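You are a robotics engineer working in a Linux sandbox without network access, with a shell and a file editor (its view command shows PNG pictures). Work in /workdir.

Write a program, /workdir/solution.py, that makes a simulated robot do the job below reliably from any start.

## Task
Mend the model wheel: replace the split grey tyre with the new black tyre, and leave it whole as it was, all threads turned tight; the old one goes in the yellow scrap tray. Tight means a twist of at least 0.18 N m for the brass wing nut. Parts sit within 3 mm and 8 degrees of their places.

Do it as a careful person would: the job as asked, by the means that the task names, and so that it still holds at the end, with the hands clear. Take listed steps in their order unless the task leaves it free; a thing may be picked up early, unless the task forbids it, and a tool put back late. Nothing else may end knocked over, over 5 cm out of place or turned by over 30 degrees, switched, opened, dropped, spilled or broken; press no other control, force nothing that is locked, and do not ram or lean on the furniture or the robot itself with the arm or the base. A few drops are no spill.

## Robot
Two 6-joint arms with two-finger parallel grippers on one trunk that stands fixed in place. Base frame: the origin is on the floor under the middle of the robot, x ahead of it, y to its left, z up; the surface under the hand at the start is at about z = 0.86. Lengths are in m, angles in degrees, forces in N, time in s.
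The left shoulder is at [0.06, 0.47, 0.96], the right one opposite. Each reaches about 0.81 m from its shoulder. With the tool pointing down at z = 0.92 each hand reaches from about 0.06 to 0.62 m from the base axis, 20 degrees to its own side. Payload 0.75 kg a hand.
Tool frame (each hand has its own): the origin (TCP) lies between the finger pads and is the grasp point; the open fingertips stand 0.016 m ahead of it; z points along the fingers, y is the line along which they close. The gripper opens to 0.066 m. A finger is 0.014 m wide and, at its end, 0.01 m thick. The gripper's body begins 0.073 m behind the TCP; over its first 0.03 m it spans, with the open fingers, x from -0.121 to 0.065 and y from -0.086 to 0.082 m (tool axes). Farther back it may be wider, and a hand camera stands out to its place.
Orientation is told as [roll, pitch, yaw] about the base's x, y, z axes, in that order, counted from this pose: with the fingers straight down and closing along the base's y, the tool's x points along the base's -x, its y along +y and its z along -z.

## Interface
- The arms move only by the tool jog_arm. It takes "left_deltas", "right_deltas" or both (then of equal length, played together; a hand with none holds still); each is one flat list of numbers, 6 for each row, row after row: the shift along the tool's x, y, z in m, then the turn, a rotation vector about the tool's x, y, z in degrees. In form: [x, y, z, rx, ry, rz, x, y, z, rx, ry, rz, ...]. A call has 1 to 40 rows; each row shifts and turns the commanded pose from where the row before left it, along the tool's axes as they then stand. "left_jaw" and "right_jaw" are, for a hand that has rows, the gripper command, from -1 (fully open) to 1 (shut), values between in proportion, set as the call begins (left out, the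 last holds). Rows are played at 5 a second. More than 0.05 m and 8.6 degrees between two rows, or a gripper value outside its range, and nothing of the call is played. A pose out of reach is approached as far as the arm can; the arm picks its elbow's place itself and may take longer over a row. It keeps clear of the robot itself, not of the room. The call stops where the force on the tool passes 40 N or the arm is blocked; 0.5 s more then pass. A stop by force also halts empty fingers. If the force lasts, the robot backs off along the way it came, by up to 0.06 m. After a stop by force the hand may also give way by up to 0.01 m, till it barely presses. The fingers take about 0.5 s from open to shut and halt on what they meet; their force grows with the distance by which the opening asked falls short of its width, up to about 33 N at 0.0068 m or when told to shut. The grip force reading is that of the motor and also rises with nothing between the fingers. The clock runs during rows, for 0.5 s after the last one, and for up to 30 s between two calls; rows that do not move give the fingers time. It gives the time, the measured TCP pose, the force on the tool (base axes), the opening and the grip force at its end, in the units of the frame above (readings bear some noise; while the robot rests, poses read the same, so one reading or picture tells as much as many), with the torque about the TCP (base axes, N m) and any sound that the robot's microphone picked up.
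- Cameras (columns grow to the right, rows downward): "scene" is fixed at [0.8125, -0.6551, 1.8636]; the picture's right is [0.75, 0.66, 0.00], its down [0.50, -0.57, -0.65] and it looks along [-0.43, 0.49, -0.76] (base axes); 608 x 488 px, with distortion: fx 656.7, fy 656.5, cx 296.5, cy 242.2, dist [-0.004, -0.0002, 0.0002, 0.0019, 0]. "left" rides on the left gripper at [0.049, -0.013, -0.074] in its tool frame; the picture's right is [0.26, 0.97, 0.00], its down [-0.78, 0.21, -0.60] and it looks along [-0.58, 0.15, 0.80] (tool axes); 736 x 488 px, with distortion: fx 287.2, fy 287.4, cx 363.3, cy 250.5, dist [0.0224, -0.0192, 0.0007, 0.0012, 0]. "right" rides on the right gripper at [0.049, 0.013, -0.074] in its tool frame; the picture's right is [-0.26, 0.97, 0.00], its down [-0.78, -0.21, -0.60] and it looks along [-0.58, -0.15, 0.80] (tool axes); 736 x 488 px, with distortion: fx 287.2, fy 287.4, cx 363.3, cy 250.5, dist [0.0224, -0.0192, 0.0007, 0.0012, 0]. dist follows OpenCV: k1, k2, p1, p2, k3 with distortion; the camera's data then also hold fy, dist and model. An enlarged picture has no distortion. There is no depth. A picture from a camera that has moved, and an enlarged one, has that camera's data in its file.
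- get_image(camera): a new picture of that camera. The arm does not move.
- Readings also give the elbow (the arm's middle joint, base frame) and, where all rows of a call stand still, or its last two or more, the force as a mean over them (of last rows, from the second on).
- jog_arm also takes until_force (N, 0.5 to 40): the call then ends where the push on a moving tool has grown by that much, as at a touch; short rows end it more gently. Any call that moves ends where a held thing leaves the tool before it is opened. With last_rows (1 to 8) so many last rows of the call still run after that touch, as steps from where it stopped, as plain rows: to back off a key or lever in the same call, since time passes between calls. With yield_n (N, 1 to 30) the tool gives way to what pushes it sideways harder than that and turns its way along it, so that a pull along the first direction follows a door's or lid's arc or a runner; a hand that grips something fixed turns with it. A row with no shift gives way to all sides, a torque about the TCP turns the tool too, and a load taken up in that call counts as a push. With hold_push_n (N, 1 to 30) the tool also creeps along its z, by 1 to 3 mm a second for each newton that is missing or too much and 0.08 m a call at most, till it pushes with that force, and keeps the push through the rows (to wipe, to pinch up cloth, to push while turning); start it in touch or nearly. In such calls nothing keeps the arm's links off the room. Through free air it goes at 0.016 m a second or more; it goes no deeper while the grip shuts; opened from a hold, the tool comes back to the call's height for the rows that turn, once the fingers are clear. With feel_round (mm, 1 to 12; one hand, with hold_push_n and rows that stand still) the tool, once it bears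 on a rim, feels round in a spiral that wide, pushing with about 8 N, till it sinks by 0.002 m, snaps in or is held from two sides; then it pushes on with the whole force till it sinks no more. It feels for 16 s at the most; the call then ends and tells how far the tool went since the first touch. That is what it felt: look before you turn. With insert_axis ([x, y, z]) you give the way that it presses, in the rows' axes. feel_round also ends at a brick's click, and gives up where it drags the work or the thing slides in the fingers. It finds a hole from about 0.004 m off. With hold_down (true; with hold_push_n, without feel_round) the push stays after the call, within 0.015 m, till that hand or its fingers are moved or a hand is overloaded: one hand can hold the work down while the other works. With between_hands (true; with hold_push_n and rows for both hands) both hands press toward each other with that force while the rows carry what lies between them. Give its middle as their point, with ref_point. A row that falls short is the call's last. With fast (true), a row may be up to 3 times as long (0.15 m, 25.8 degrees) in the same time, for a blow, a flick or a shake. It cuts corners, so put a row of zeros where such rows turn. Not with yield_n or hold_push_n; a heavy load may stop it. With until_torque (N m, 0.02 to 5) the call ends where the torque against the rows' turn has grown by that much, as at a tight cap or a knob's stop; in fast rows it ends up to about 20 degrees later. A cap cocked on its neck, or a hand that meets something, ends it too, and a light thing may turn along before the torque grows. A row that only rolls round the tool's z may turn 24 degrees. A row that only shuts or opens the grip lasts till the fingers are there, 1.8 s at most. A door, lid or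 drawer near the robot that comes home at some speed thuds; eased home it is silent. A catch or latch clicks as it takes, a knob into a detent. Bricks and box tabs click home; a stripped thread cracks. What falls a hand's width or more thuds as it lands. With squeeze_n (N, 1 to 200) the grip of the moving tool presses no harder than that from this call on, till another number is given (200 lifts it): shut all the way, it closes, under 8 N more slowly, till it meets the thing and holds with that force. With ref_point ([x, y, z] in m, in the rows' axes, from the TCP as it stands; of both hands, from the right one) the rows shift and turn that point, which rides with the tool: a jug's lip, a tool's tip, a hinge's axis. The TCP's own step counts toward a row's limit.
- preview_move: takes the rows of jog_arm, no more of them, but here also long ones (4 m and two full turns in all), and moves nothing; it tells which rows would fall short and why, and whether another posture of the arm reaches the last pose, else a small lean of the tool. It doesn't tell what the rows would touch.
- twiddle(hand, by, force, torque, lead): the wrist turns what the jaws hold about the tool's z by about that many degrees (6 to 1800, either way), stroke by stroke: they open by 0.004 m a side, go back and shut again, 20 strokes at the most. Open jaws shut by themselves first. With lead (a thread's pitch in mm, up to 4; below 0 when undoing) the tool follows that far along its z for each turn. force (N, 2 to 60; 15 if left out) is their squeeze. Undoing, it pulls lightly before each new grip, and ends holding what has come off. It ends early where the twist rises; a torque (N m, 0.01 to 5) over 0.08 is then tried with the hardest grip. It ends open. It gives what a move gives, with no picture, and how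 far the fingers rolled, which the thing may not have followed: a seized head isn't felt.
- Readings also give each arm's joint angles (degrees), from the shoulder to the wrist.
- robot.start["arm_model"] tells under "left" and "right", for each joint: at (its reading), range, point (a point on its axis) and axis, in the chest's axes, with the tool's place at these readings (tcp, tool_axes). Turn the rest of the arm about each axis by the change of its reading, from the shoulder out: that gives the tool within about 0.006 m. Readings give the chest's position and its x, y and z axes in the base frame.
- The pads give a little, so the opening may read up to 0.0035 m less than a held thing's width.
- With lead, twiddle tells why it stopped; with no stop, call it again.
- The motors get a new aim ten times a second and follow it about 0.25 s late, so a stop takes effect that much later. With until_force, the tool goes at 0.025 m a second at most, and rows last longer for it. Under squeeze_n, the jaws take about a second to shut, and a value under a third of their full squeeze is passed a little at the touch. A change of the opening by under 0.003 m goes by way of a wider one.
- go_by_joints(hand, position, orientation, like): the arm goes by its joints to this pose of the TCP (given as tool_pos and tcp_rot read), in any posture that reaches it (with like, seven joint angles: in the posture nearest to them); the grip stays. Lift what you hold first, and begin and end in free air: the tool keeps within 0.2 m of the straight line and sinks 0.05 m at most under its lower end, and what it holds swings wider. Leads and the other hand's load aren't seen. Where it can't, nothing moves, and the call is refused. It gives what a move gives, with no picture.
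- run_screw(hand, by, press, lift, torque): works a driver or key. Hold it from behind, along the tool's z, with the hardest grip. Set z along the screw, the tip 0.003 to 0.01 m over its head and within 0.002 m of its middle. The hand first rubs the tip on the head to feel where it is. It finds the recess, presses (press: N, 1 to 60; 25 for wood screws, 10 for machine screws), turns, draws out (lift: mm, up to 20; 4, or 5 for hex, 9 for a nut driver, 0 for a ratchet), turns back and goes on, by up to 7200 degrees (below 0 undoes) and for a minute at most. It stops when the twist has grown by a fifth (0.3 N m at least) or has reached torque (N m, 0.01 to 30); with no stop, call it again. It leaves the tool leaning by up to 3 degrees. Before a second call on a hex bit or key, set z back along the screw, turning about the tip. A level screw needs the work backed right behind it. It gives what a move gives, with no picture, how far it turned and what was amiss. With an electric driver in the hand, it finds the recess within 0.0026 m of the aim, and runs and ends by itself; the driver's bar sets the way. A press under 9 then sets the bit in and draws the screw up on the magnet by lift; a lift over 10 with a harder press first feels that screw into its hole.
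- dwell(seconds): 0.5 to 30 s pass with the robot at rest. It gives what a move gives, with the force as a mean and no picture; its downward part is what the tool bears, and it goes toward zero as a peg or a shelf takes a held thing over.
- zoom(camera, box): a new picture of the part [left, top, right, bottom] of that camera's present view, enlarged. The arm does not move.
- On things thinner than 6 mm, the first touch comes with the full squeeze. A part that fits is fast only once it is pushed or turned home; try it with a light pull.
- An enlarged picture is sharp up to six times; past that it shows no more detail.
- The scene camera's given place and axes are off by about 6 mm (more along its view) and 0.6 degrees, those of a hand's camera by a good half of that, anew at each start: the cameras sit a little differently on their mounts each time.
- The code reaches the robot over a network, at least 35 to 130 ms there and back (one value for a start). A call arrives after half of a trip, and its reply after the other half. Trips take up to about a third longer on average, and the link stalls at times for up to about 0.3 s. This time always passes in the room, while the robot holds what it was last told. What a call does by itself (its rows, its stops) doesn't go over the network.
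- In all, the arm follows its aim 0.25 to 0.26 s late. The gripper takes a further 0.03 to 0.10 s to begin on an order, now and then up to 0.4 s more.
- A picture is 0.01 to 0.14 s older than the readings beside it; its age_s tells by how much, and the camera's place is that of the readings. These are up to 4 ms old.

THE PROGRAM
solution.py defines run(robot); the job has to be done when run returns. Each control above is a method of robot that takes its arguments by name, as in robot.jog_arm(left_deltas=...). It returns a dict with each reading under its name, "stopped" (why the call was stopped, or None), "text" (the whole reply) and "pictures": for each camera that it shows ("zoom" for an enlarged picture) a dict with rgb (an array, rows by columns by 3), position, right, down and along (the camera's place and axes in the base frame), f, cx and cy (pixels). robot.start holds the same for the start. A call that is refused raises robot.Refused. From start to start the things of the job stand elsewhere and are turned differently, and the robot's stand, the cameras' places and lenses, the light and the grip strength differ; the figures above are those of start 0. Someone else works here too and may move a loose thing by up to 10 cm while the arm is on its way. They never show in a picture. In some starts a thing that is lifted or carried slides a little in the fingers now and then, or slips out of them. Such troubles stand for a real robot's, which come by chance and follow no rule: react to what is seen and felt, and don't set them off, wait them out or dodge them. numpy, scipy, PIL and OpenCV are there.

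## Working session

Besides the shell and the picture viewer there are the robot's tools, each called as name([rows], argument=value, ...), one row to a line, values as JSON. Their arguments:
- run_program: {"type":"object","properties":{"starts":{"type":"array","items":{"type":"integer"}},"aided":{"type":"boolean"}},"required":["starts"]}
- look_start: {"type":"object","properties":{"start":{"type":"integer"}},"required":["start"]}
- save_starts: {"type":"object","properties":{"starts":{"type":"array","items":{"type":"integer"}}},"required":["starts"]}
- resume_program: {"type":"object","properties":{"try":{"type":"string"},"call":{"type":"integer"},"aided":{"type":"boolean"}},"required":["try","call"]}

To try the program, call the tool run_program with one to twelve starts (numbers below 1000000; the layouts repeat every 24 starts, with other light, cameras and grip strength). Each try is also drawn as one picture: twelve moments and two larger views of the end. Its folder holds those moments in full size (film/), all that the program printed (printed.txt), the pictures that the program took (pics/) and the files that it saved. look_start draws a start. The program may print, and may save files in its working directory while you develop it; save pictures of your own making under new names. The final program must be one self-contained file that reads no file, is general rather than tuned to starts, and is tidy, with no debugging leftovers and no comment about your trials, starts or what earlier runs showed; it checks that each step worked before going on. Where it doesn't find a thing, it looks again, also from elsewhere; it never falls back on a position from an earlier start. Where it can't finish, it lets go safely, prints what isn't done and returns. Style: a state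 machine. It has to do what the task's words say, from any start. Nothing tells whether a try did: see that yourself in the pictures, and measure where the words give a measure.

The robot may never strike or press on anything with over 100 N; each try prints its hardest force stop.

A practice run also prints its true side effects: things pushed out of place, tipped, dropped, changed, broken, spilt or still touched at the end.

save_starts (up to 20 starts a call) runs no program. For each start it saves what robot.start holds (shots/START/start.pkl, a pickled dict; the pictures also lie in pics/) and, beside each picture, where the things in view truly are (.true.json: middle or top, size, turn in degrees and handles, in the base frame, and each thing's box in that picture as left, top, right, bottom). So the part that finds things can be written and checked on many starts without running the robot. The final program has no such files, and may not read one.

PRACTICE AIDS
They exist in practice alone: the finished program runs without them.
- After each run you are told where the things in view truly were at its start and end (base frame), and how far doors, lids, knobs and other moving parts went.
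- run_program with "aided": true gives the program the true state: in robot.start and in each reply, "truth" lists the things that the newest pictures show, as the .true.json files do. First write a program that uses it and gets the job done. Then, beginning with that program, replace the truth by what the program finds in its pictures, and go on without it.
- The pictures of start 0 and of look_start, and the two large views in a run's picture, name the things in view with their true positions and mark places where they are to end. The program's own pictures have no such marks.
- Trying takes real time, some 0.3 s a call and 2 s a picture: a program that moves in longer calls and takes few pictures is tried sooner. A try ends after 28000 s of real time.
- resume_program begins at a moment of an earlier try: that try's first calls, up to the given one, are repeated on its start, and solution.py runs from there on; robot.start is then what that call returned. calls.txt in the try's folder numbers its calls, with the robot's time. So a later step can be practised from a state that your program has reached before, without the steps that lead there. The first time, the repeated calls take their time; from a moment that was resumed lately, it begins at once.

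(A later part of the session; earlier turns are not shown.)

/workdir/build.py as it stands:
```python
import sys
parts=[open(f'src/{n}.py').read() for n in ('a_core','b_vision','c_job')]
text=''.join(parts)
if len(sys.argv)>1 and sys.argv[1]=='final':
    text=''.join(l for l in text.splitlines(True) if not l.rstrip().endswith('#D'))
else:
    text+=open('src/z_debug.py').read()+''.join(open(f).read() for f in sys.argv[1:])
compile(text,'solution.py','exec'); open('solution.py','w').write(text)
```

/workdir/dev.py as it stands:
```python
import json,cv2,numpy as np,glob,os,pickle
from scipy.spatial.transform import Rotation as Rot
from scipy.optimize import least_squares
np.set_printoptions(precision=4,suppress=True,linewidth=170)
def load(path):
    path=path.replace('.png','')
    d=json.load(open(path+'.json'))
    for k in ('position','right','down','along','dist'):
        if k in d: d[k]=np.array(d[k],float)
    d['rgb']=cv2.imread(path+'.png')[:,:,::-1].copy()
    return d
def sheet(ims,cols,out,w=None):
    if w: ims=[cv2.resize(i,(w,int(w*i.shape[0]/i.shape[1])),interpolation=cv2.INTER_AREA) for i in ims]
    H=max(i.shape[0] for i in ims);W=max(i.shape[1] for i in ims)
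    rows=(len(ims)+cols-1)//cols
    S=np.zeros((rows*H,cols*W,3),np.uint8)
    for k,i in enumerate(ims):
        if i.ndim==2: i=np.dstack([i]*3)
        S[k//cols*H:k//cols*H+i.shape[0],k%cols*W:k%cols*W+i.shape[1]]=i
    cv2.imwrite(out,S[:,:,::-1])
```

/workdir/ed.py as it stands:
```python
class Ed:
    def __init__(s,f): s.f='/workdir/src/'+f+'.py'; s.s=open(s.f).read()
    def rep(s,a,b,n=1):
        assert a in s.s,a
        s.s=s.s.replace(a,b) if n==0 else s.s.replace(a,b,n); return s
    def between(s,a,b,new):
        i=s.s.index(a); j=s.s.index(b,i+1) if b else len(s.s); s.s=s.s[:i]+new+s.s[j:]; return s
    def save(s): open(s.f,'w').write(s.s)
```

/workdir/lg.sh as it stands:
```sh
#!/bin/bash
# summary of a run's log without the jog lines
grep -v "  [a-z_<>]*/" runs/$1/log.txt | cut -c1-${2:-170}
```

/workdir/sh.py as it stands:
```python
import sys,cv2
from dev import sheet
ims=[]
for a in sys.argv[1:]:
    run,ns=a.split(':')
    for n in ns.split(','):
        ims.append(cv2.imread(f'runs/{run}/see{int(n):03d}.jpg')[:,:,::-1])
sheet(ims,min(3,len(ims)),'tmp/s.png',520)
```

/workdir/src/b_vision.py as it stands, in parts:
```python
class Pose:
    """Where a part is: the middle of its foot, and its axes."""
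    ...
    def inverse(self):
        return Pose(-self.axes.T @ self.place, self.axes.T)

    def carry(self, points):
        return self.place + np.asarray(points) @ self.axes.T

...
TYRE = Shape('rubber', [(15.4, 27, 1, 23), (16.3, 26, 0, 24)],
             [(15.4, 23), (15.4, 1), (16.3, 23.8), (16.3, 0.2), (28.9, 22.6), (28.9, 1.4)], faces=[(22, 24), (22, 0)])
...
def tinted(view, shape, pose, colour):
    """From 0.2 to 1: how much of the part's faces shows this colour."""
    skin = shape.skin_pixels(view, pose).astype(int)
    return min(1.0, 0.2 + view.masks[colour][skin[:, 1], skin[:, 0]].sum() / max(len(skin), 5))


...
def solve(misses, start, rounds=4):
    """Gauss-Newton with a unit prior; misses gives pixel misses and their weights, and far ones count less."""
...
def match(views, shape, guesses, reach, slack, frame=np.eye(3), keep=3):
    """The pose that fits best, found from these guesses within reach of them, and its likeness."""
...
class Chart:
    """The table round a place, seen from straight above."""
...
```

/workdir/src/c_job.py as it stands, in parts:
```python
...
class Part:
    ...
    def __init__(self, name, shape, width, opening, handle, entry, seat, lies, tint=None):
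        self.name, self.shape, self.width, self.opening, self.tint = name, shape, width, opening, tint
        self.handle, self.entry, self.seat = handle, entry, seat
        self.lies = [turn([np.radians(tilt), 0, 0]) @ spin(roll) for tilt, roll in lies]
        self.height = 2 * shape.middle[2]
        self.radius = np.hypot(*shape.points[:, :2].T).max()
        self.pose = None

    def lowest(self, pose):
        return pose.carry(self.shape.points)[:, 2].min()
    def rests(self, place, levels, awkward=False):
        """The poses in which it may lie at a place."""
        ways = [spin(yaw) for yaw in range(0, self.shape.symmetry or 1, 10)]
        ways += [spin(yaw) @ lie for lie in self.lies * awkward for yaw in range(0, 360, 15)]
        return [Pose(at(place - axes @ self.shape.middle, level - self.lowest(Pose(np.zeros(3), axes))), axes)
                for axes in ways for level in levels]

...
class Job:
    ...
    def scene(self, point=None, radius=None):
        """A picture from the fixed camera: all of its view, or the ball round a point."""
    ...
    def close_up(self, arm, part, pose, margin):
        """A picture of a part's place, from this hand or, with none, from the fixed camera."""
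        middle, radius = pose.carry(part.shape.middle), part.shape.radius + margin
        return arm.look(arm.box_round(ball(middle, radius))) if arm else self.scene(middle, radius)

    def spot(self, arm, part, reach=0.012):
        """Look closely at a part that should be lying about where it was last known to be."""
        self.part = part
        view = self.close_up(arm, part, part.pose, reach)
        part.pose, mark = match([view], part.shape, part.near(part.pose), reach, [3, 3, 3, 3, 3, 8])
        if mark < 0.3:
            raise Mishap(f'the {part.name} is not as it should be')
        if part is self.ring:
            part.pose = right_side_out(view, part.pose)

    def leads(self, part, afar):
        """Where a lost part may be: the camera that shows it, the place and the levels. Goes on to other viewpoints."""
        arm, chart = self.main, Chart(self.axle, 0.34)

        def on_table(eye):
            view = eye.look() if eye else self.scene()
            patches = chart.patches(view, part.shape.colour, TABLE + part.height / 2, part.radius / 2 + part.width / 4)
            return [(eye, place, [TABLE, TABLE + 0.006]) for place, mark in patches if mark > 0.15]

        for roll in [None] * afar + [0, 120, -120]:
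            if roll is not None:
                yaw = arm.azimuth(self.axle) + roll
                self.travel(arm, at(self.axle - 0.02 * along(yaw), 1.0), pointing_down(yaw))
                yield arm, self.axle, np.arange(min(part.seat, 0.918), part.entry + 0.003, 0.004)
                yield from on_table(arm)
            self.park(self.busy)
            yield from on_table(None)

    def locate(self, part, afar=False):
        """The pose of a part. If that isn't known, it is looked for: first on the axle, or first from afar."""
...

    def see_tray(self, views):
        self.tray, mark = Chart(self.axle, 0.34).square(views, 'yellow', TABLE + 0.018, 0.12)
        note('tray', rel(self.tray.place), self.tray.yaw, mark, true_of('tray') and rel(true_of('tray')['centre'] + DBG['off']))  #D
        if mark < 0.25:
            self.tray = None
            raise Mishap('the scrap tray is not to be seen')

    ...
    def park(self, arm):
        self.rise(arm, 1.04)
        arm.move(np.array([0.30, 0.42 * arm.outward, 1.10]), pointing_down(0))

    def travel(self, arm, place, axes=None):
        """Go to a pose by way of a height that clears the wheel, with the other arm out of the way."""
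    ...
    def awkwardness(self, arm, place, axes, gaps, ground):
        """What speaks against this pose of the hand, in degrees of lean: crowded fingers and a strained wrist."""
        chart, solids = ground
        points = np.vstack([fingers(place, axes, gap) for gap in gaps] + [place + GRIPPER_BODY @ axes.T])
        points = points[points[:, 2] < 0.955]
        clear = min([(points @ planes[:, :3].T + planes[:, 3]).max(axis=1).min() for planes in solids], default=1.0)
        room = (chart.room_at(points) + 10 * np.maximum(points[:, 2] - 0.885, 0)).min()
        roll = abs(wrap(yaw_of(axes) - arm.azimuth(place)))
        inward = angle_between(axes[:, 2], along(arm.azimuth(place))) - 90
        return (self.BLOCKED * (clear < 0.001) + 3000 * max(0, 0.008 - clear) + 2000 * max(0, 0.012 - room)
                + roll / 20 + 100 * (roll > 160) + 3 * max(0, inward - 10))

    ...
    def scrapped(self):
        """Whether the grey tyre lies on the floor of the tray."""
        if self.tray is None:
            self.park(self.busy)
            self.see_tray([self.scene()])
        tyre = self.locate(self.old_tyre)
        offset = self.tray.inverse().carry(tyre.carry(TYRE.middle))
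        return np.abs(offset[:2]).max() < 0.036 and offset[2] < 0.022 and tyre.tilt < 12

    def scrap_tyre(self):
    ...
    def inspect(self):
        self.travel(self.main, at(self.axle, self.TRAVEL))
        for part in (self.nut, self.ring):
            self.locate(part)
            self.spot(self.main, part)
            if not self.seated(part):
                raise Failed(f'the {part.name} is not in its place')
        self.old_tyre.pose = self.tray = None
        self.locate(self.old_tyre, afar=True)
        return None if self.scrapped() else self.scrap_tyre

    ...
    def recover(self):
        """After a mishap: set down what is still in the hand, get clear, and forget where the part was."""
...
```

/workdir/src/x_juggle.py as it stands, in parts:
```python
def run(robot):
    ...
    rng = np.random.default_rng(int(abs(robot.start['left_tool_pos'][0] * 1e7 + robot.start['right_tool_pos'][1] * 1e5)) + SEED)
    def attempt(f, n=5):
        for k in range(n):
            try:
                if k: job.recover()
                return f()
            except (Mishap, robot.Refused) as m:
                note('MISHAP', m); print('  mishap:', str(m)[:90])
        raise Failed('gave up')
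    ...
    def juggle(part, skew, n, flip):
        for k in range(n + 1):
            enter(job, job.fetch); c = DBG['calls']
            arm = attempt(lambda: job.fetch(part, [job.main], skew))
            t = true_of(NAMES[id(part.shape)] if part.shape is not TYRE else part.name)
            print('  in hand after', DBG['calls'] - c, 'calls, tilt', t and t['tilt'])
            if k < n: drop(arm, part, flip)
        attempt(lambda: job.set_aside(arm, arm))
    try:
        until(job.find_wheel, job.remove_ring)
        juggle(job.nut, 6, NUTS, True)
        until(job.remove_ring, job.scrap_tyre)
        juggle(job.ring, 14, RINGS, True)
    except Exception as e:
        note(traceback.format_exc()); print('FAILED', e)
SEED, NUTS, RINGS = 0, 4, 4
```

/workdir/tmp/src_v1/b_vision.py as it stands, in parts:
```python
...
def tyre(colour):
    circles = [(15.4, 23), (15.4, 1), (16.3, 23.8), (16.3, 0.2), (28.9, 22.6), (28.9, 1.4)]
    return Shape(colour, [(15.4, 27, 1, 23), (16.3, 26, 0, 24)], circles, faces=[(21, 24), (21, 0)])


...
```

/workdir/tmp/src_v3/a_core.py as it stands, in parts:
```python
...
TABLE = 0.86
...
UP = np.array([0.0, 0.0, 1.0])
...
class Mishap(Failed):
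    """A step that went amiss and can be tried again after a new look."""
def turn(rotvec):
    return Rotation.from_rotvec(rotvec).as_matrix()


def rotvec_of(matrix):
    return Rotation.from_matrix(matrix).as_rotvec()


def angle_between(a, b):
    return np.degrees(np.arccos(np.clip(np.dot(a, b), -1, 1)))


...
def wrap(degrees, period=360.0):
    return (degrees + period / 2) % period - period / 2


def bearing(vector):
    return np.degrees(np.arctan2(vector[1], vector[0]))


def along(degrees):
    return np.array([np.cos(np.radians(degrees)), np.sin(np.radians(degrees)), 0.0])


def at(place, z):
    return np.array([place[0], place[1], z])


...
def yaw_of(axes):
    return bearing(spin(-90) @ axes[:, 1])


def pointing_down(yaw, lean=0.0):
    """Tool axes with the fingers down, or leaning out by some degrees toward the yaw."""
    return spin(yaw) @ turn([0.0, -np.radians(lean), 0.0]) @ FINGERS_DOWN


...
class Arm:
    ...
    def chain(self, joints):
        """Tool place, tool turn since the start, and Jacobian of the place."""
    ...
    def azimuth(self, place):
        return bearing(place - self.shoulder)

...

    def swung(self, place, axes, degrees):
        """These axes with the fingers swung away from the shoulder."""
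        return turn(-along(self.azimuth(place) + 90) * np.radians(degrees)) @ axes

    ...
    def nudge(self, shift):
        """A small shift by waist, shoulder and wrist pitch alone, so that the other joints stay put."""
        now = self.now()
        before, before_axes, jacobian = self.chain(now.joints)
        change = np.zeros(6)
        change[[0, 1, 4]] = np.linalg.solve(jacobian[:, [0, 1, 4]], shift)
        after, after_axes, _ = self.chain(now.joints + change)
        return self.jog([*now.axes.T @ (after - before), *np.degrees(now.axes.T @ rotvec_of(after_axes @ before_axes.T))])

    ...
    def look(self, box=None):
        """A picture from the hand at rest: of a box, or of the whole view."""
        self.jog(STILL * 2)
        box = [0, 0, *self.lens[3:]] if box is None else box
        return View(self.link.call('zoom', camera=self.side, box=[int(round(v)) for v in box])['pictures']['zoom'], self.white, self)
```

```bash
cd /workdir && python3 sh.py 032_start1:43,60,61 032_start4:56 032_start18:47,65 032_start12:50,37 032_start7:46
```

```text
(no output)
```

View /workdir/tmp/s.png

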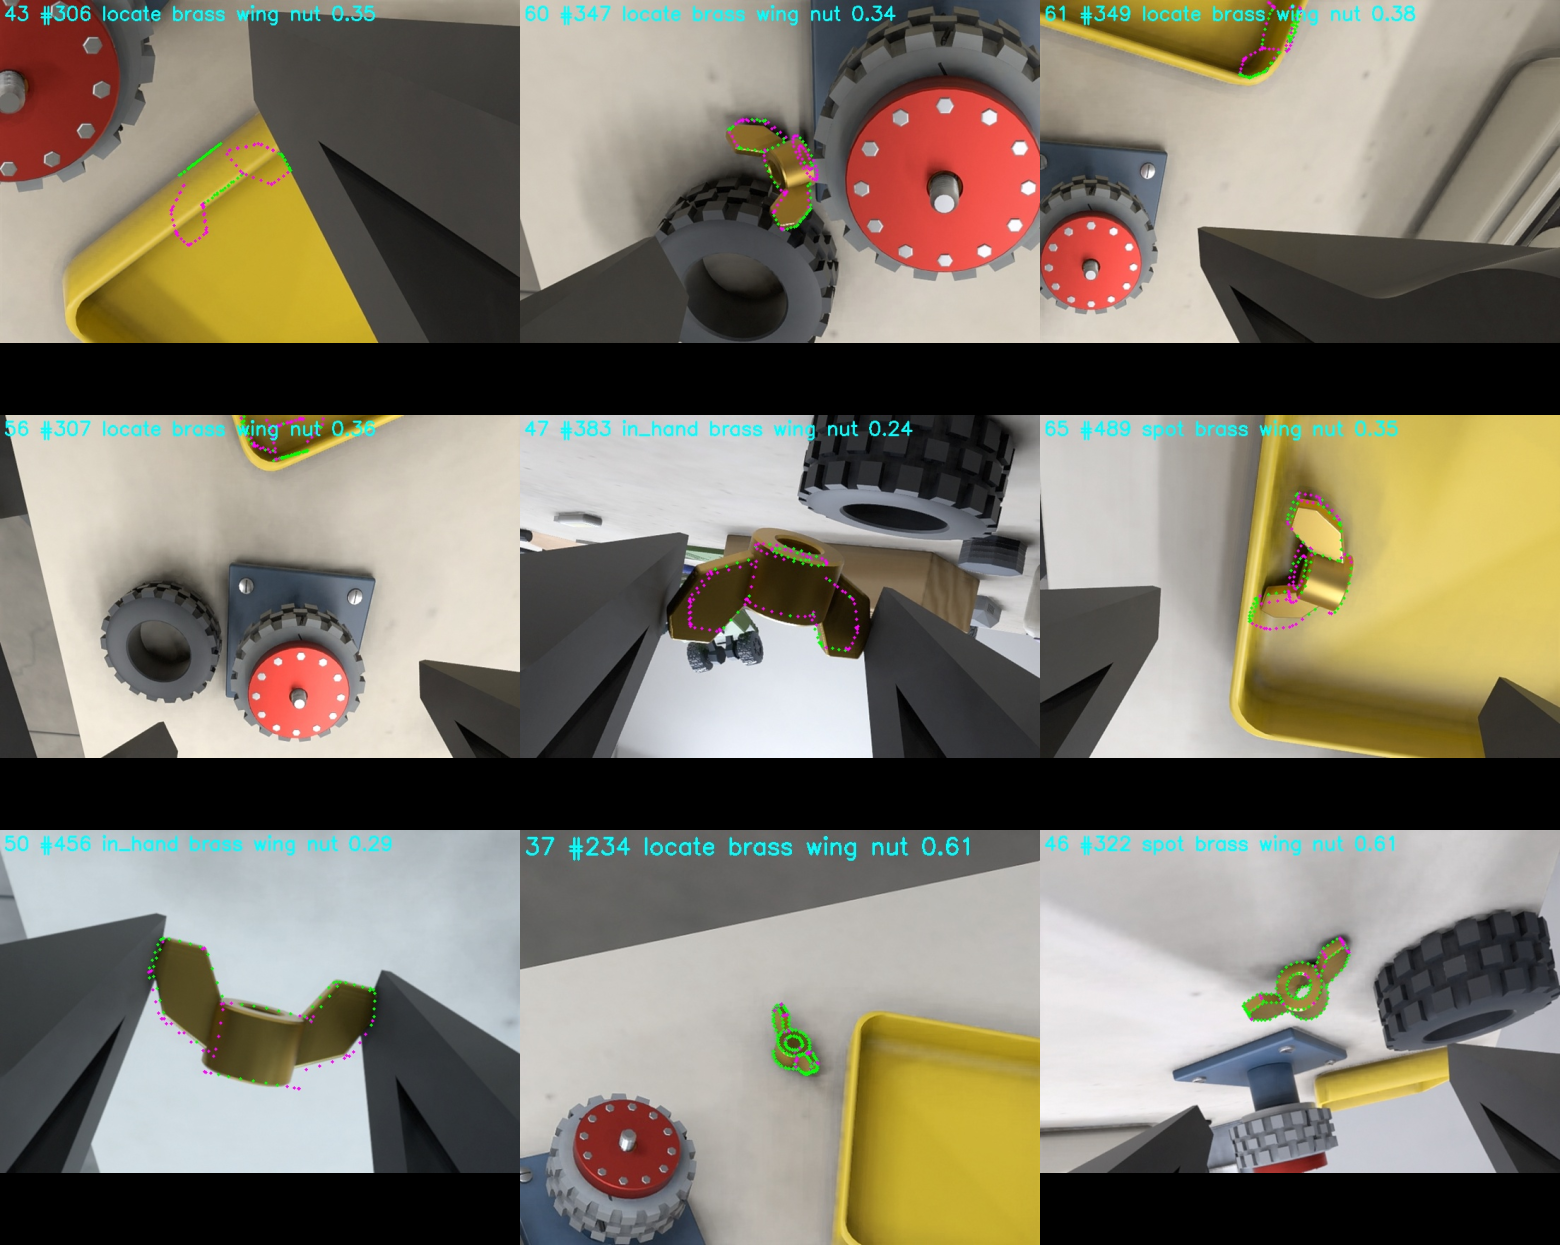

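```bash
cd /workdir && cat > t28.py <<'E'
from ds import *
st=pickle.load(open('shots/0/start.pkl','rb'))
class L: reply=st
a=Arm(L,'right',st)
print(st['arm_model']['right']['range'])
now=a.now()
def ik(place,axes,q):
    R0=a.chain(now.joints)[1].T@now.axes
    for _ in range(200):
        p,R,J=a.chain(q); e=np.r_[place-p,0.2*rotvec_of(axes@(R@R0).T)]
        Jn=np.array([np.r_[a.chain(q+1e-4*s)[0]-p,0.2*rotvec_of(a.chain(q+1e-4*s)[1]@R.T)] for s in np.eye(6)]).T/1e-4
        d=np.linalg.solve(Jn.T@Jn+1e-5*np.eye(6),Jn.T@e); q=q+d*min(1,0.2/np.abs(d).max())
        if np.linalg.norm(e)<1e-4: break
    return q,np.linalg.norm(e)
for dist in (0.38,0.47,0.55):
  p=at(a.shoulder+dist*along(40),0.875)
  for out,side in ((0,0),(-10,0),(-20,0),(-30,0),(-40,0),(20,0),(30,0),(40,0),(50,0),(0,15),(0,30),(0,45),(20,20),(30,17),(45,17),(30,35),(-20,30)):
    ax=turn(np.radians(-along(130)*out+along(40)*side))@pointing_down(40)
    q,e=ik(p,ax,now.joints); J=a.chain(q)[2]
    M=np.degrees(np.linalg.inv(J[:,[0,1,4]])[2]@np.c_[along(40),along(130),UP])/1000
    print(dist,out,side,np.degrees(q).round(),f'e={e:.4f}','wrist deg/mm',[round(float(m),2) for m in M])
E
python3 t28.py
```

```text
[[-175.0, 175.0], [-104.0, 70.0], [0.0, 0.0], [2.0, 178.0], [-175.0, 175.0], [-105.0, 126.0], [-175.0, 175.0]]
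0.38 0 0 [ 40.  14. 109.   0.  57.  -0.] e=0.0000 wrist deg/mm [-0.29, 0.0, 0.06]
0.38 -10 0 [ 40.  19. 101.   0.  70.  -0.] e=0.0000 wrist deg/mm [-0.28, -0.0, 0.06]
0.38 -20 0 [40. 26. 92.  0. 82. -0.] e=0.0000 wrist deg/mm [-0.28, -0.0, 0.06]
0.38 -30 0 [40. 32. 84.  0. 94. -0.] e=0.0000 wrist deg/mm [-0.29, -0.0, 0.07]
0.38 -40 0 [ 40.  39.  76.   0. 105.  -0.] e=0.0000 wrist deg/mm [-0.32, -0.0, 0.07]
0.38 20 0 [ 40.   4. 126.   0.  30.  -0.] e=0.0000 wrist deg/mm [-0.33, -0.0, 0.07]
0.38 30 0 [ 40.   1. 133.   0.  15.  -0.] e=0.0000 wrist deg/mm [-0.38, -0.0, 0.09]
0.38 40 0 [ 40.   0. 140.  -9.  -1.   9.] e=0.0001 wrist deg/mm [-0.47, -0.0, 0.1]
0.38 50 0 [ 40.   2. 146.  -0. -18.   0.] e=0.0000 wrist deg/mm [-0.61, -0.0, 0.14]
0.38 0 15 [ 32.  15. 109.  17.  60. -17.] e=0.0001 wrist deg/mm [-0.29, 0.0, 0.07]
0.38 0 30 [ 25.  18. 108.  32.  66. -31.] e=0.0000 wrist deg/mm [-0.31, -0.0, 0.07]
0.38 0 45 [ 20.  24. 106.  43.  75. -42.] e=0.0000 wrist deg/mm [-0.34, -0.0, 0.08]
0.38 20 20 [ 28.   7. 125.  39.  39. -41.] e=0.0000 wrist deg/mm [-0.39, 0.0, 0.09]
0.38 30 17 [ 29.   4. 132.  55.  27. -57.] e=0.0001 wrist deg/mm [-0.55, 0.0, 0.12]
0.38 45 17 [  28.    3.  142.  109.   25. -113.] e=0.0000 wrist deg/mm [4.5, 0.0, -1.01]
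0.38 30 35 [ 19.  11. 129.  69.  47. -74.] e=0.0000 wrist deg/mm [-0.61, 0.0, 0.14]
0.38 -20 30 [ 28.  29.  92.  24.  87. -20.] e=0.0000 wrist deg/mm [-0.3, -0.0, 0.07]
0.47 0 0 [40. 28. 85.  0. 66. -0.] e=0.0001 wrist deg/mm [-0.29, 0.0, 0.05]
0.47 -10 0 [40. 35. 74.  0. 81. -0.] e=0.0000 wrist deg/mm [-0.28, -0.0, 0.05]
0.47 -20 0 [40. 43. 62.  0. 95. -0.] e=0.0000 wrist deg/mm [-0.29, -0.0, 0.05]
0.47 -30 0 [ 40.  52.  47.   0. 111.  -0.] e=0.0000 wrist deg/mm [-0.3, -0.0, 0.05]
0.47 -40 0 [ 40.  66.  24.   0. 130.  -0.] e=0.0000 wrist deg/mm [-0.33, -0.0, 0.06]
0.47 20 0 [ 40.  18. 105.   0.  37.  -0.] e=0.0000 wrist deg/mm [-0.33, 0.0, 0.06]
0.47 30 0 [ 40.  15. 113.   0.  22.  -0.] e=0.0000 wrist deg/mm [-0.37, -0.0, 0.07]
0.47 40 0 [ 40.  13. 121.   1.   6.  -1.] e=0.0000 wrist deg/mm [-0.44, -0.0, 0.08]
0.47 50 0 [ 40.  14. 127.  -1. -11.   0.] e=0.0000 wrist deg/mm [-0.57, 0.0, 0.1]
0.47 0 15 [ 34.  30.  85.  16.  68. -13.] e=0.0000 wrist deg/mm [-0.29, -0.0, 0.05]
0.47 0 30 [ 28.  33.  84.  31.  73. -24.] e=0.0000 wrist deg/mm [-0.3, -0.0, 0.05]
0.47 0 45 [ 23.  37.  82.  43.  80. -32.] e=0.0000 wrist deg/mm [-0.31, -0.0, 0.06]
0.47 20 20 [ 31.  21. 104.  34.  44. -32.] e=0.0001 wrist deg/mm [-0.35, 0.0, 0.06]
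0.47 30 17 [ 31.  17. 113.  45.  30. -44.] e=0.0000 wrist deg/mm [-0.44, 0.0, 0.08]
0.47 45 17 [ 31.  15. 123.  97.  22. -98.] e=0.0000 wrist deg/mm [-3.52, -0.0, 0.64]
0.47 30 35 [ 24.  22. 110.  64.  47. -63.] e=0.0001 wrist deg/mm [-0.49, -0.0, 0.09]
0.47 -20 30 [ 30.  46.  61.  25.  99. -12.] e=0.0000 wrist deg/mm [-0.29, -0.0, 0.05]
0.55 0 0 [40. 45. 55.  0. 80. -0.] e=0.0000 wrist deg/mm [-0.29, -0.0, 0.04]
0.55 -10 0 [ 40.  57.  33.   0. 100.  -0.] e=0.0000 wrist deg/mm [-0.28, -0.0, 0.04]
0.55 -20 0 [ 40.  71.   8.   0. 121.  -0.] e=0.0213 wrist deg/mm [-0.29, 0.0, 0.05]
0.55 -30 0 [ 40.  74.   5.   0. 130.  -0.] e=0.0488 wrist deg/mm [-0.3, 0.0, 0.05]
0.55 -40 0 [ 40.  77.   3.   0. 139.  -0.] e=0.0737 wrist deg/mm [-0.32, 0.0, 0.06]
0.55 20 0 [40. 32. 82.  0. 46. -0.] e=0.0000 wrist deg/mm [-0.32, 0.0, 0.05]
0.55 30 0 [40. 27. 93.  0. 30. -0.] e=0.0000 wrist deg/mm [-0.36, 0.0, 0.06]
0.55 40 0 [ 40.  25. 102.   0.  13.  -1.] e=0.0000 wrist deg/mm [-0.43, 0.0, 0.07]
0.55 50 0 [ 40.  24. 109.  -2.  -3.   2.] e=0.0000 wrist deg/mm [-0.55, 0.0, 0.08]
0.55 0 15 [35. 46. 55. 15. 81. -8.] e=0.0000 wrist deg/mm [-0.29, -0.0, 0.04]
0.55 0 30 [ 30.  49.  53.  30.  85. -15.] e=0.0000 wrist deg/mm [-0.29, -0.0, 0.05]
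0.55 0 45 [ 26.  54.  50.  43.  90. -20.] e=0.0000 wrist deg/mm [-0.29, -0.0, 0.05]
0.55 20 20 [ 32.  34.  81.  29.  51. -24.] e=0.0000 wrist deg/mm [-0.33, -0.0, 0.05]
0.55 30 17 [ 33.  29.  92.  36.  36. -32.] e=0.0000 wrist deg/mm [-0.39, -0.0, 0.06]
0.55 45 17 [ 33.  26. 104.  77.  21. -75.] e=0.0000 wrist deg/mm [-0.94, -0.0, 0.15]
0.55 30 35 [ 26.  34.  89.  58.  49. -50.] e=0.0001 wrist deg/mm [-0.41, -0.0, 0.06]
0.55 -20 30 [ 31.  71.  13.  29. 119.  -1.] e=0.0233 wrist deg/mm [-0.29, 0.0, 0.05]
```

```bash
cd /workdir && for d in runs/02[789]* runs/03*; do echo -n "$(basename $d) "; grep -m1 "locate black tyre" $d/log.txt | cut -d' ' -f2,6- | cut -c1-120; done; grep -h " cal " runs/028*/log.txt runs/031*/log.txt | cut -c1-150
```

```text
027_start1 027_start2 027_start5 027_start6 028_start11 028_start14 028_start2 028_start20 028_start3 028_start5 028_start6 028_start8 029_start0 SEE2 [110.5  -8.4 859.2] tilt 0.7 yaw -3 m=0.57 | true [109.   -6.  860.1] tilt 0 yaw 136.0
029_start12 SEE2 [ -0.8 -70.9 867.5] tilt 0.5 yaw -6 m=0.58 | true [ -1.  -70.  860.1] tilt 0 yaw 147.0
029_start15 SEE2 [  36.1 -190.2  861.3] tilt 0.5 yaw 1 m=0.63 | true [  35.  -190.   860.1] tilt 0 yaw 102.0
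029_start21 SEE2 [-77.5   3.7 862. ] tilt 0.5 yaw -2 m=0.62 | true [-78.    2.  860.1] tilt 0 yaw -43.0
029_start22 SEE2 [  73.1 -124.5  861.7] tilt 1.0 yaw 1 m=0.59 | true [  72.  -124.   860.1] tilt 0 yaw 162.0
029_start7 SEE2 [-31.6 278.1 877.7] tilt 89.0 yaw -177 m=0.09 | true [-104.   -39.   860.1] tilt 0 yaw -160.0
030_start11 SEE2 [ 65.6 -98.4 861.2] tilt 0.0 yaw 0 m=0.61 | true [ 64.  -98.  860.1] tilt 0 yaw -61.0
031_start0 SEE2 [110.5  -8.4 859.1] tilt 0.7 yaw 1 m=0.57 | true [109.   -6.  860.1] tilt 0 yaw 136.0
031_start12 SEE2 [ -0.6 -71.  868. ] tilt 0.5 yaw -3 m=0.58 | true [ -1.  -70.  860.1] tilt 0 yaw 147.0
031_start16 SEE2 [ 89.1 -39.5 857.8] tilt 0.3 yaw 12 m=0.51 | true [ 85.  -44.  860.1] tilt 0 yaw -83.0
031_start19 SEE2 [  65.2 -214.7  859.4] tilt 0.6 yaw 3 m=0.61 | true [  63.  -214.   860.1] tilt 0 yaw -45.0
031_start21 SEE2 [-77.6   3.6 861.7] tilt 0.4 yaw -2 m=0.61 | true [-78.    2.  860.1] tilt 0 yaw -43.0
031_start22 SEE2 [  73.1 -124.5  861.7] tilt 1.1 yaw 1 m=0.60 | true [  72.  -124.   860.1] tilt 0 yaw 162.0
032_start0 SEE2 [110.5  -8.4 859.1] tilt 0.7 yaw 1 m=0.56 | true [109.   -6.  860.1] tilt 0 yaw 136.0
032_start1 SEE2 [-56.2 -59.  858.5] tilt 1.4 yaw 2 m=0.60 | true [-58.  -60.  860.1] tilt 0 yaw -162.0
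032_start12 SEE2 [ -0.6 -71.  868. ] tilt 0.5 yaw -3 m=0.58 | true [ -1.  -70.  860.1] tilt 0 yaw 147.0
032_start18 SEE2 [ 27.1 -94.8 859. ] tilt 0.3 yaw 5 m=0.57 | true [ 27.  -95.  860.1] tilt 0 yaw 33.0
032_start4 SEE2 [138.  280.  878.1] tilt 72.9 yaw -169 m=0.11 | true [-68.   -4.  860.1] tilt 0 yaw 77.0
032_start7 SEE2 [-32.9 278.2 877. ] tilt 88.8 yaw -178 m=0.08 | true [-104.   -39.   860.1] tilt 0 yaw -160.0
#22 cal [ 0.6 -0.3  0.5  2.6 -0.3  1.5] [10.2  7.7  0.2 -0.7 -0.3  3.3] [-0.163  0.063 -0.202] 0.7526
#22 cal [-1.1  0.1  0.1 -0.5  1.1 -2.1] [ 2.8 -9.3  0.2  7.7 -2.5 -6.4] [-0.476 -0.098 -0.305] 0.7626
#407 cal [-0.2  0.5 -0.8  0.6 -0.4  2. ] [ 7.6  0.9  1.   0.9  1.5 -0.5] [-0.383 -0.167  0.14 ] 0.6025
#22 cal [ 1.4  0.4 -0.5 -3.  -4.3  2.2] [-13.5   2.2  -1.1  -2.9   3.8   8.3] [-0.091  0.122 -0.252] 0.7733
#343 cal [-0.  -0.2 -0.2 -0.8  0.  -2. ] [-1.4  3.6 -0.4  2.   3.1  0. ] [ 0.096 -0.314  0.048] 0.6252
#22 cal [ 1.3 -0.   0.2 -2.8 -0.2  2.7] [-10.4   7.3  -0.4  -1.   -6.8  -6.2] [ 0.  -0.1 -0.6] 0.7276
#22 cal [ 0.  -0.5  0.3  2.7 -1.1 -1.8] [  2.6 -13.1  -1.1  -1.6  -1.5  -0.2] [-0.035 -0.179  0.405] 0.6733
#316 cal [-0.2  0.5 -0.3  0.3  1.3 -2.6] [ 1.3 -6.8  3.7 -1.6  2.7  4. ] [-0.6  0.1 -0.1] 0.5163
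#22 cal [ 0.3 -0.2  0.3 -1.7 -1.   0.8] [-9.4 -0.3 -0.6  3.6 -1.6  1.7] [ 0.104 -0.044 -0.36 ] 0.755
#383 cal [-0.9 -0.7  0.5  4.7  2.6 -0. ] [ 9.8 -3.9  0.4  3.4 -0.5 -6.3] [-0.27  -0.032  0.154] 0.5513
#22 cal [0.2 0.1 0.3 0.2 1.9 1.7] [ 5.8  9.5  4.2  0.7  3.8 -1.1] [ 0.125  0.212 -0.329] 0.7404
#22 cal [ 0.7  0.4 -0.2 -1.8 -1.2 -0.6] [-6.1 -1.8  1.4  1.1  2.2 -4.7] [ 0.161 -0.315 -0.043] 0.7425
#350 cal [ 1.   0.1  0.3 -4.8 -1.5  4.2] [-11.5  -7.    2.4  -0.2  -0.8   1.2] [ 0.054 -0.4    0.081] 0.5236
#25 cal [ 0.4  0.7 -0.9  0.2  0.8  1.9] [  4.  -13.7   1.   -0.3  -3.5   5.6] [-0.112  0.093  0.387] 0.7318
#25 cal [-0.  -0.  -0.  -0.3  0.5 -0. ] [ 3.7 -1.   0.1  0.4  1.6  0.9] [-0.223  0.284 -0.349] 0.7212
#25 cal [-0.3 -0.1  0.4  1.8  0.3 -1.5] [-1.5  2.9  1.   1.5 -0.1 -5.4] [ 0.11  -0.05  -0.177] 0.7069
#25 cal [ 0.4 -0.  -0.1 -2.6  0.6 -0.9] [-1.2 -3.5 -1.4  1.  -3.2  1.3] [-0.259 -0.129 -0.082] 0.5532
#460 cal [-0.1  0.2 -0.4  0.5 -0.7 -1.4] [-0.2  0.4 -0.7  0.7 -3.4  0.2] [-0.222 -0.082 -0.258] 0.6051
#25 cal [ 0.7  0.6 -1.3 -1.8 -0.1 -1.5] [-10.8  -2.8   0.    4.9  -2.6  -8.1] [ 0.059  0.383 -0.072] 0.7587
#25 cal [-0.1 -0.2  0.  -0.5 -2.2 -0.2] [ 2.3  0.6 -0.5  0.5  3.1  2.3] [-0.446 -0.102  0.116] 0.7445
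#496 cal [-0.7 -0.2 -0.7  2.3 -0.4 -5.8] [12.4  3.2 -1.  -0.1  0.7  5.5] [-0.042 -0.125 -0.103] 0.551
```

```bash
cd /workdir && for d in runs/029* runs/03*; do echo -n "$(basename $d) "; grep -m1 "SEE1 " $d/log.txt | cut -d' ' -f5- | cut -c1-100 | tr '\n' ' '; grep -m1 " axle " $d/log.txt | cut -d' ' -f3- | tr '\n' ' '; grep "locate black tyre" $d/log.txt | grep -m1 "m=0.[3-9]" | cut -d' ' -f2,6- | cut -c1-100; done; ./lg.sh 028_start5 150 | tail -14
```

```text
029_start0 [ 402.1 -178.4  852.8] tilt 0.3 yaw 0 m=0.76  [ 402.1 -178.3  860. ] off [ 2.1 -8.3 -0. ] SEE2 [110.5  -8.4 859.2] tilt 0.7 yaw -3 m=0.57 | true [109.   -6.  860.1] tilt 0 yaw 136.0
029_start12 [452.7 130.2 866.8] tilt 0.6 yaw 0 m=0.75  [452.8 130.4 860. ] off [ 2.8  0.4 -0. ] SEE2 [ -0.8 -70.9 867.5] tilt 0.5 yaw -6 m=0.58 | true [ -1.  -70.  860.1] tilt 0 yaw 147.0
029_start15 [406.2  72.  858.4] tilt 0.4 yaw -0 m=0.73  [406.1  72.1 860. ] off [ 6.1 -7.9 -0. ] SEE2 [  36.1 -190.2  861.3] tilt 0.5 yaw 1 m=0.63 | true [  35.  -190.   860.1] tilt 0 yaw 102.0
029_start21 [392.1  27.5 859. ] tilt 0.6 yaw -0 m=0.79  [392.3  27.4 860. ] off [-7.7 -2.6 -0. ] SEE2 [-77.5   3.7 862. ] tilt 0.5 yaw -2 m=0.62 | true [-78.    2.  860.1] tilt 0 yaw -43.0
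029_start22 [412.3 -72.3 858.7] tilt 0.5 yaw -0 m=0.75  [412.1 -72.2 860. ] off [12.1 -2.2 -0. ] SEE2 [  73.1 -124.5  861.7] tilt 1.0 yaw 1 m=0.59 | true [  72.  -124.   860.1] tilt 0 yaw 162.0
029_start7 [445.7  88.9 861. ] tilt 0.5 yaw -0 m=0.80  [445.7  88.7 860. ] off [-4.3  8.7 -0. ] SEE4 [-103.9  -37.8  861.2] tilt 0.9 yaw 0 m=0.60 | true [-104.   -39.   860.1] tilt 0 yaw -160.0
030_start11 [398.   27.9 859.1] tilt 0.6 yaw -0 m=0.67  [398.2  28.  860. ] off [-1.8 -2.  -0. ] SEE2 [ 65.6 -98.4 861.2] tilt 0.0 yaw 0 m=0.61 | true [ 64.  -98.  860.1] tilt 0 yaw -61.0
031_start0 [ 402.1 -178.4  852.8] tilt 0.3 yaw 0 m=0.76  [ 402.1 -178.3  860. ] off [ 2.1 -8.3 -0. ] SEE2 [110.5  -8.4 859.1] tilt 0.7 yaw 1 m=0.57 | true [109.   -6.  860.1] tilt 0 yaw 136.0
031_start12 [452.7 130.2 866.8] tilt 0.6 yaw 0 m=0.76  [452.8 130.4 860. ] off [ 2.8  0.4 -0. ] SEE2 [ -0.6 -71.  868. ] tilt 0.5 yaw -3 m=0.58 | true [ -1.  -70.  860.1] tilt 0 yaw 147.0
031_start16 [394.6  30.5 847.7] tilt 0.3 yaw 0 m=0.80  [394.7  30.5 860. ] off [-5.3  0.5 -0. ] SEE2 [ 89.1 -39.5 857.8] tilt 0.3 yaw 12 m=0.51 | true [ 85.  -44.  860.1] tilt 0 yaw -83.0
031_start19 [401.4  34.5 857.8] tilt 0.1 yaw 0 m=0.66  [401.4  34.5 860. ] off [ 1.4  4.5 -0. ] SEE2 [  65.2 -214.7  859.4] tilt 0.6 yaw 3 m=0.61 | true [  63.  -214.   860.1] tilt 0 yaw -45.0
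031_start21 [392.1  27.5 859. ] tilt 0.6 yaw -0 m=0.79  [392.3  27.4 860. ] off [-7.7 -2.6 -0. ] SEE2 [-77.6   3.6 861.7] tilt 0.4 yaw -2 m=0.61 | true [-78.    2.  860.1] tilt 0 yaw -43.0
031_start22 [412.3 -72.3 858.7] tilt 0.5 yaw -0 m=0.75  [412.1 -72.2 860. ] off [12.1 -2.2 -0. ] SEE2 [  73.1 -124.5  861.7] tilt 1.1 yaw 1 m=0.60 | true [  72.  -124.   860.1] tilt 0 yaw 162.0
032_start0 [ 402.1 -178.4  852.8] tilt 0.3 yaw 0 m=0.76  [ 402.1 -178.3  860. ] off [ 2.1 -8.3 -0. ] SEE2 [110.5  -8.4 859.1] tilt 0.7 yaw 1 m=0.56 | true [109.   -6.  860.1] tilt 0 yaw 136.0
032_start1 [412.8 -58.4 857.8] tilt 0.8 yaw -0 m=0.76  [412.6 -58.7 860. ] off [12.6 11.3 -0. ] SEE2 [-56.2 -59.  858.5] tilt 1.4 yaw 2 m=0.60 | true [-58.  -60.  860.1] tilt 0 yaw -162.0
032_start12 [452.7 130.2 866.8] tilt 0.6 yaw 0 m=0.75  [452.8 130.4 860. ] off [ 2.8  0.4 -0. ] SEE2 [ -0.6 -71.  868. ] tilt 0.5 yaw -3 m=0.58 | true [ -1.  -70.  860.1] tilt 0 yaw 147.0
032_start18 [390.3 130.6 856.9] tilt 0.7 yaw -0 m=0.69  [390.5 130.5 860. ] off [-9.5  0.5 -0. ] SEE2 [ 27.1 -94.8 859. ] tilt 0.3 yaw 5 m=0.57 | true [ 27.  -95.  860.1] tilt 0 yaw 33.0
032_start4 [393.9 -67.4 854.7] tilt 0.2 yaw 1 m=0.58  [393.9 -67.4 860. ] off [-6.1  2.6 -0. ] SEE7 [-55.   -6.4 854.5] tilt 3.3 yaw -1 m=0.61 | true [-68.   -4.  860.1] tilt 0 yaw 77.0
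032_start7 [445.7  88.9 861. ] tilt 0.5 yaw -0 m=0.80  [445.7  88.7 860. ] off [-4.3  8.7 -0. ] SEE4 [-103.9  -37.8  861.2] tilt 0.9 yaw 1 m=0.60 | true [-104.   -39.   860.1] tilt 0 yaw -160.0
#906 SEE131 locate split grey tyre [-21.2 -26.  925. ] tilt 86.4 yaw -91 m=0.04 | true [  49.  -213.   864.1] tilt 0 yaw -116.0
#908 SEE132 locate split grey tyre [168.3 258.3 882.5] tilt 89.6 yaw 120 m=0.20 | true [  49.  -213.   864.1] tilt 0 yaw -116.0
#909 SEE133 locate split grey tyre [231.5 -65.5 872.8] tilt 36.0 yaw 155 m=0.19 | true [  49.  -213.   864.1] tilt 0 yaw -116.0
#910 SEE134 locate split grey tyre [213.3 -65.9 873.6] tilt 37.7 yaw 153 m=0.20 | true [  49.  -213.   864.1] tilt 0 yaw -116.0
#914 SEE135 locate split grey tyre [303.6 -12.1 875.9] tilt 39.7 yaw 138 m=0.37 | true [  49.  -213.   864.1] tilt 0 yaw -116.0
#916 SEE136 locate split grey tyre [262.4 -31.3 880.3] tilt 36.8 yaw 135 m=0.27 | true [  49.  -213.   864.1] tilt 0 yaw -116.0
#918 SEE137 locate split grey tyre [166.  -93.8 875.5] tilt 92.3 yaw 0 m=0.08 | true [  49.  -213.   864.1] tilt 0 yaw -116.0
#922 SEE138 locate split grey tyre [  3.3  -3.6 902.7] tilt 20.7 yaw 91 m=0.07 | true [  49.  -213.   864.1] tilt 0 yaw -116.0
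#924 SEE139 locate split grey tyre [168.3 258.1 882.4] tilt 89.5 yaw 119 m=0.21 | true [  49.  -213.   864.1] tilt 0 yaw -116.0
#925 SEE140 locate split grey tyre [231.4 -65.6 872.7] tilt 36.4 yaw 154 m=0.19 | true [  49.  -213.   864.1] tilt 0 yaw -116.0
#926 SEE141 locate split grey tyre [213.3 -65.9 873.7] tilt 37.7 yaw 153 m=0.20 | true [  49.  -213.   864.1] tilt 0 yaw -116.0
#930 SEE142 locate split grey tyre [144.1 -78.7 868.7] tilt 24.2 yaw 44 m=0.07 | true [  49.  -213.   864.1] tilt 0 yaw -116.0
#932 SEE143 locate split grey tyre [-177.9 -154.5  873.4] tilt 39.7 yaw -90 m=0.15 | true [  49.  -213.   864.1] tilt 0 yaw -116.0
#934 SEE144 locate split grey tyre [  50.2 -212.3  864.7] tilt 0.9 yaw -2 m=0.54 | true [  49.  -213.   864.1] tilt 0 yaw -116.0
```

```bash
cd /workdir && cat > tmp/e.py <<'E'
from ed import Ed
a=Ed('a_core')
a.rep('''    def swung(self''','''    def bend(self, place, axes):
        """The angle between forearm and hand at this pose."""
        wrist = place - self.HAND_LENGTH * axes[:, 2] - self.shoulder
        length = np.linalg.norm(wrist)
        forearm = turn(along(bearing(wrist) + 90) * np.arccos(min(1.0, length / 0.606))) @ wrist / length
        return angle_between(forearm, axes[:, 2])

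    def swung(self''')
a.rep('''        """A small shift by waist, shoulder and wrist pitch alone, so that the other joints stay put."""''',
'''        """A small shift by waist, shoulder and wrist pitch alone, so that the others stay put; by the elbow if the wrist cannot."""''')
a.rep('''        change = np.zeros(6)
        change[[0, 1, 4]] = np.linalg.solve(jacobian[:, [0, 1, 4]], shift)
''','''        by_wrist, by_elbow = (abs(np.linalg.det(jacobian[:, [0, 1, third]])) for third in (4, 2))
        joints, change = [0, 1, 4 if by_wrist > 0.4 * by_elbow else 2], np.zeros(6)
        change[joints] = np.linalg.solve(jacobian[:, joints], shift)
''').save()
c=Ed('c_job')
c.rep('''        roll = abs(wrap(yaw_of(axes) - arm.azimuth(place)))
        inward = angle_between(axes[:, 2], along(arm.azimuth(place))) - 90
''','''        roll, bend = abs(wrap(yaw_of(axes) - arm.azimuth(place))), arm.bend(place, axes)
''')
c.rep("3 * max(0, inward - 10))","3 * max(0, 25 - bend, bend - 110))")
c.rep('''        self.pose = None

    def lowest''','''        self.pose, self.doubt = None, 0.0

    def lowest''')
c.rep('''        if mark < 0.3:
            raise Mishap(f'the {part.name} is not as it should be')
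''','''        part.doubt = part.doubt + 0.07 if mark < 0.3 else 0.0
        if part.doubt:
            raise Mishap(f'the {part.name} is not as it should be')
''')
c.between("    def leads(","    def see_tray(",'''    def in_tray(self, place, reach=0.06):
        return self.tray is not None and np.abs(self.tray.inverse().carry(place)[:2]).max() < reach

    def leads(self, part, afar):
        """Where a lost part may be: the camera that shows it, the place and the levels. Goes on to other viewpoints."""
        arm, chart = self.main, Chart(self.axle, 0.34)

        def on_table(eye):
            view = eye.look() if eye else self.scene()
            patches = chart.patches(view, part.shape.colour, TABLE + part.height / 2, part.radius / 2 + part.width / 4, 8)
            places = [place for place, mark in patches if mark > 0.12]
            if part is self.nut:
                places = sorted(places, key=lambda place: self.in_tray(place, 0.075))
            return [(eye, place, [TABLE, TABLE + 0.006]) for place in places[:4]]

        if afar and self.binned:
            yield None, self.tray.place, [TABLE + 0.004]
        for roll in [None] * afar + [0, 120, -120]:
            if roll is not None:
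                yaw = arm.azimuth(self.axle) + roll
                self.travel(arm, at(self.axle - 0.02 * along(yaw), 1.0), pointing_down(yaw))
                yield arm, self.axle, np.arange(min(part.seat, 0.918), part.entry + 0.003, 0.004)
                yield from on_table(arm)
            self.park(self.busy)
            yield from on_table(None)
        for corner in product((-0.025, 0.025), (-0.025, 0.025), [0]) if self.tray else []:
            yield None, self.tray.carry(corner), [TABLE + 0.004]

    def trust(self, view, part, pose):
        """What a match is worth: the tyres differ only in tint, and the yellow tray's edges mimic the brass nut."""
        if part.tint:
            if any(tyre.pose and np.linalg.norm(pose.place - tyre.pose.place) < 0.015 for tyre in (self.old_tyre, self.new_tyre)):
                return 0.0
            return tinted(view, part.shape, pose, part.tint) if pose.tilt < 20 else 1.0
        return 0.7 if part is self.nut and self.in_tray(pose.place, 0.075) else 1.0

    def locate(self, part, afar=False):
        """The pose of a part. If that isn't known, it is looked for: first on the axle, or first from afar."""
        self.part, found, best = part, part.pose, 0.3
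        for eye, place, levels in self.leads(part, afar) if found is None else []:
            view = self.close_up(eye, part, Pose(at(place, np.mean(levels))), 0.03)
            pose, mark = match([view], part.shape, part.rests(place, levels, True), 0.025, [3, 3, 3, 4, 4, 8], keep=8)
            mark *= self.trust(view, part, pose)
            if mark > best:
                sink = 0.0 if eye else part.lowest(pose) - TABLE - 0.004 * self.in_tray(pose.place)
                found, best = Pose(pose.place - sink * UP, pose.axes), mark
            if best > 0.38 + part.doubt:
                break
        if found is None:
            raise Mishap(f'the {part.name} is not to be found')
        part.pose = found
        return found

''')
c.rep('''        offset = self.tray.inverse().carry(tyre.carry(TYRE.middle))
        return np.abs(offset[:2]).max() < 0.036 and offset[2] < 0.022 and tyre.tilt < 12
''','''        return self.in_tray(tyre.place, 0.036) and self.old_tyre.lowest(tyre) < TABLE + 0.012 and tyre.tilt < 12
''')
c.rep('''        self.old_tyre.pose = self.tray = None
        self.locate''','''        self.park(self.busy)
        self.see_tray([self.scene()])
        self.old_tyre.pose = None
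        self.locate''')
c.save()
E
PYTHONPATH=. python3 tmp/e.py && python3 build.py src/x_juggle.py && cat >> t28.py <<'E'
print([ (round(a.bend(at(a.shoulder+d*along(40),0.875),pointing_down(40,l)))) for d in (.38,.47,.55) for l in (-10,0,30,50)])
q,e=ik(at(a.shoulder+.3*along(40),0.95),pointing_down(40),now.joints); J=a.chain(q)[2]; print([abs(np.linalg.det(J[:,[0,1,t]])) for t in (4,2)])
q,e=ik(at(a.shoulder+.45*along(40),0.95),pointing_down(40,30),now.joints); J=a.chain(q)[2]; print([abs(np.linalg.det(J[:,[0,1,t]])) for t in (4,2)])
E
python3 t28.py | tail -3
```

```text
[70, 58, 16, 17, 81, 67, 22, 10, 100, 80, 30, 3]
[np.float64(0.017974476643571703), np.float64(0.027520619925517666)]
[np.float64(0.03457662483959671), np.float64(0.060104106393576044)]
```

```bash
cd /workdir && python3 - <<'E'
s=open('src/x_juggle.py').read()
s=s.replace('''        juggle(job.nut, 6, NUTS, True)
''','''        try: juggle(job.nut, 6, NUTS, True)
        except Failed as e: print('FAILED', e); job.recover()
''').replace('SEED, NUTS, RINGS = 0, 4, 4','SEED, NUTS, RINGS = 0, 2, 3').replace('def attempt(f, n=5)','def attempt(f, n=4)')
open('src/x_juggle.py','w').write(s)
E
python3 build.py src/x_juggle.py
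```

```text
(no output)
```

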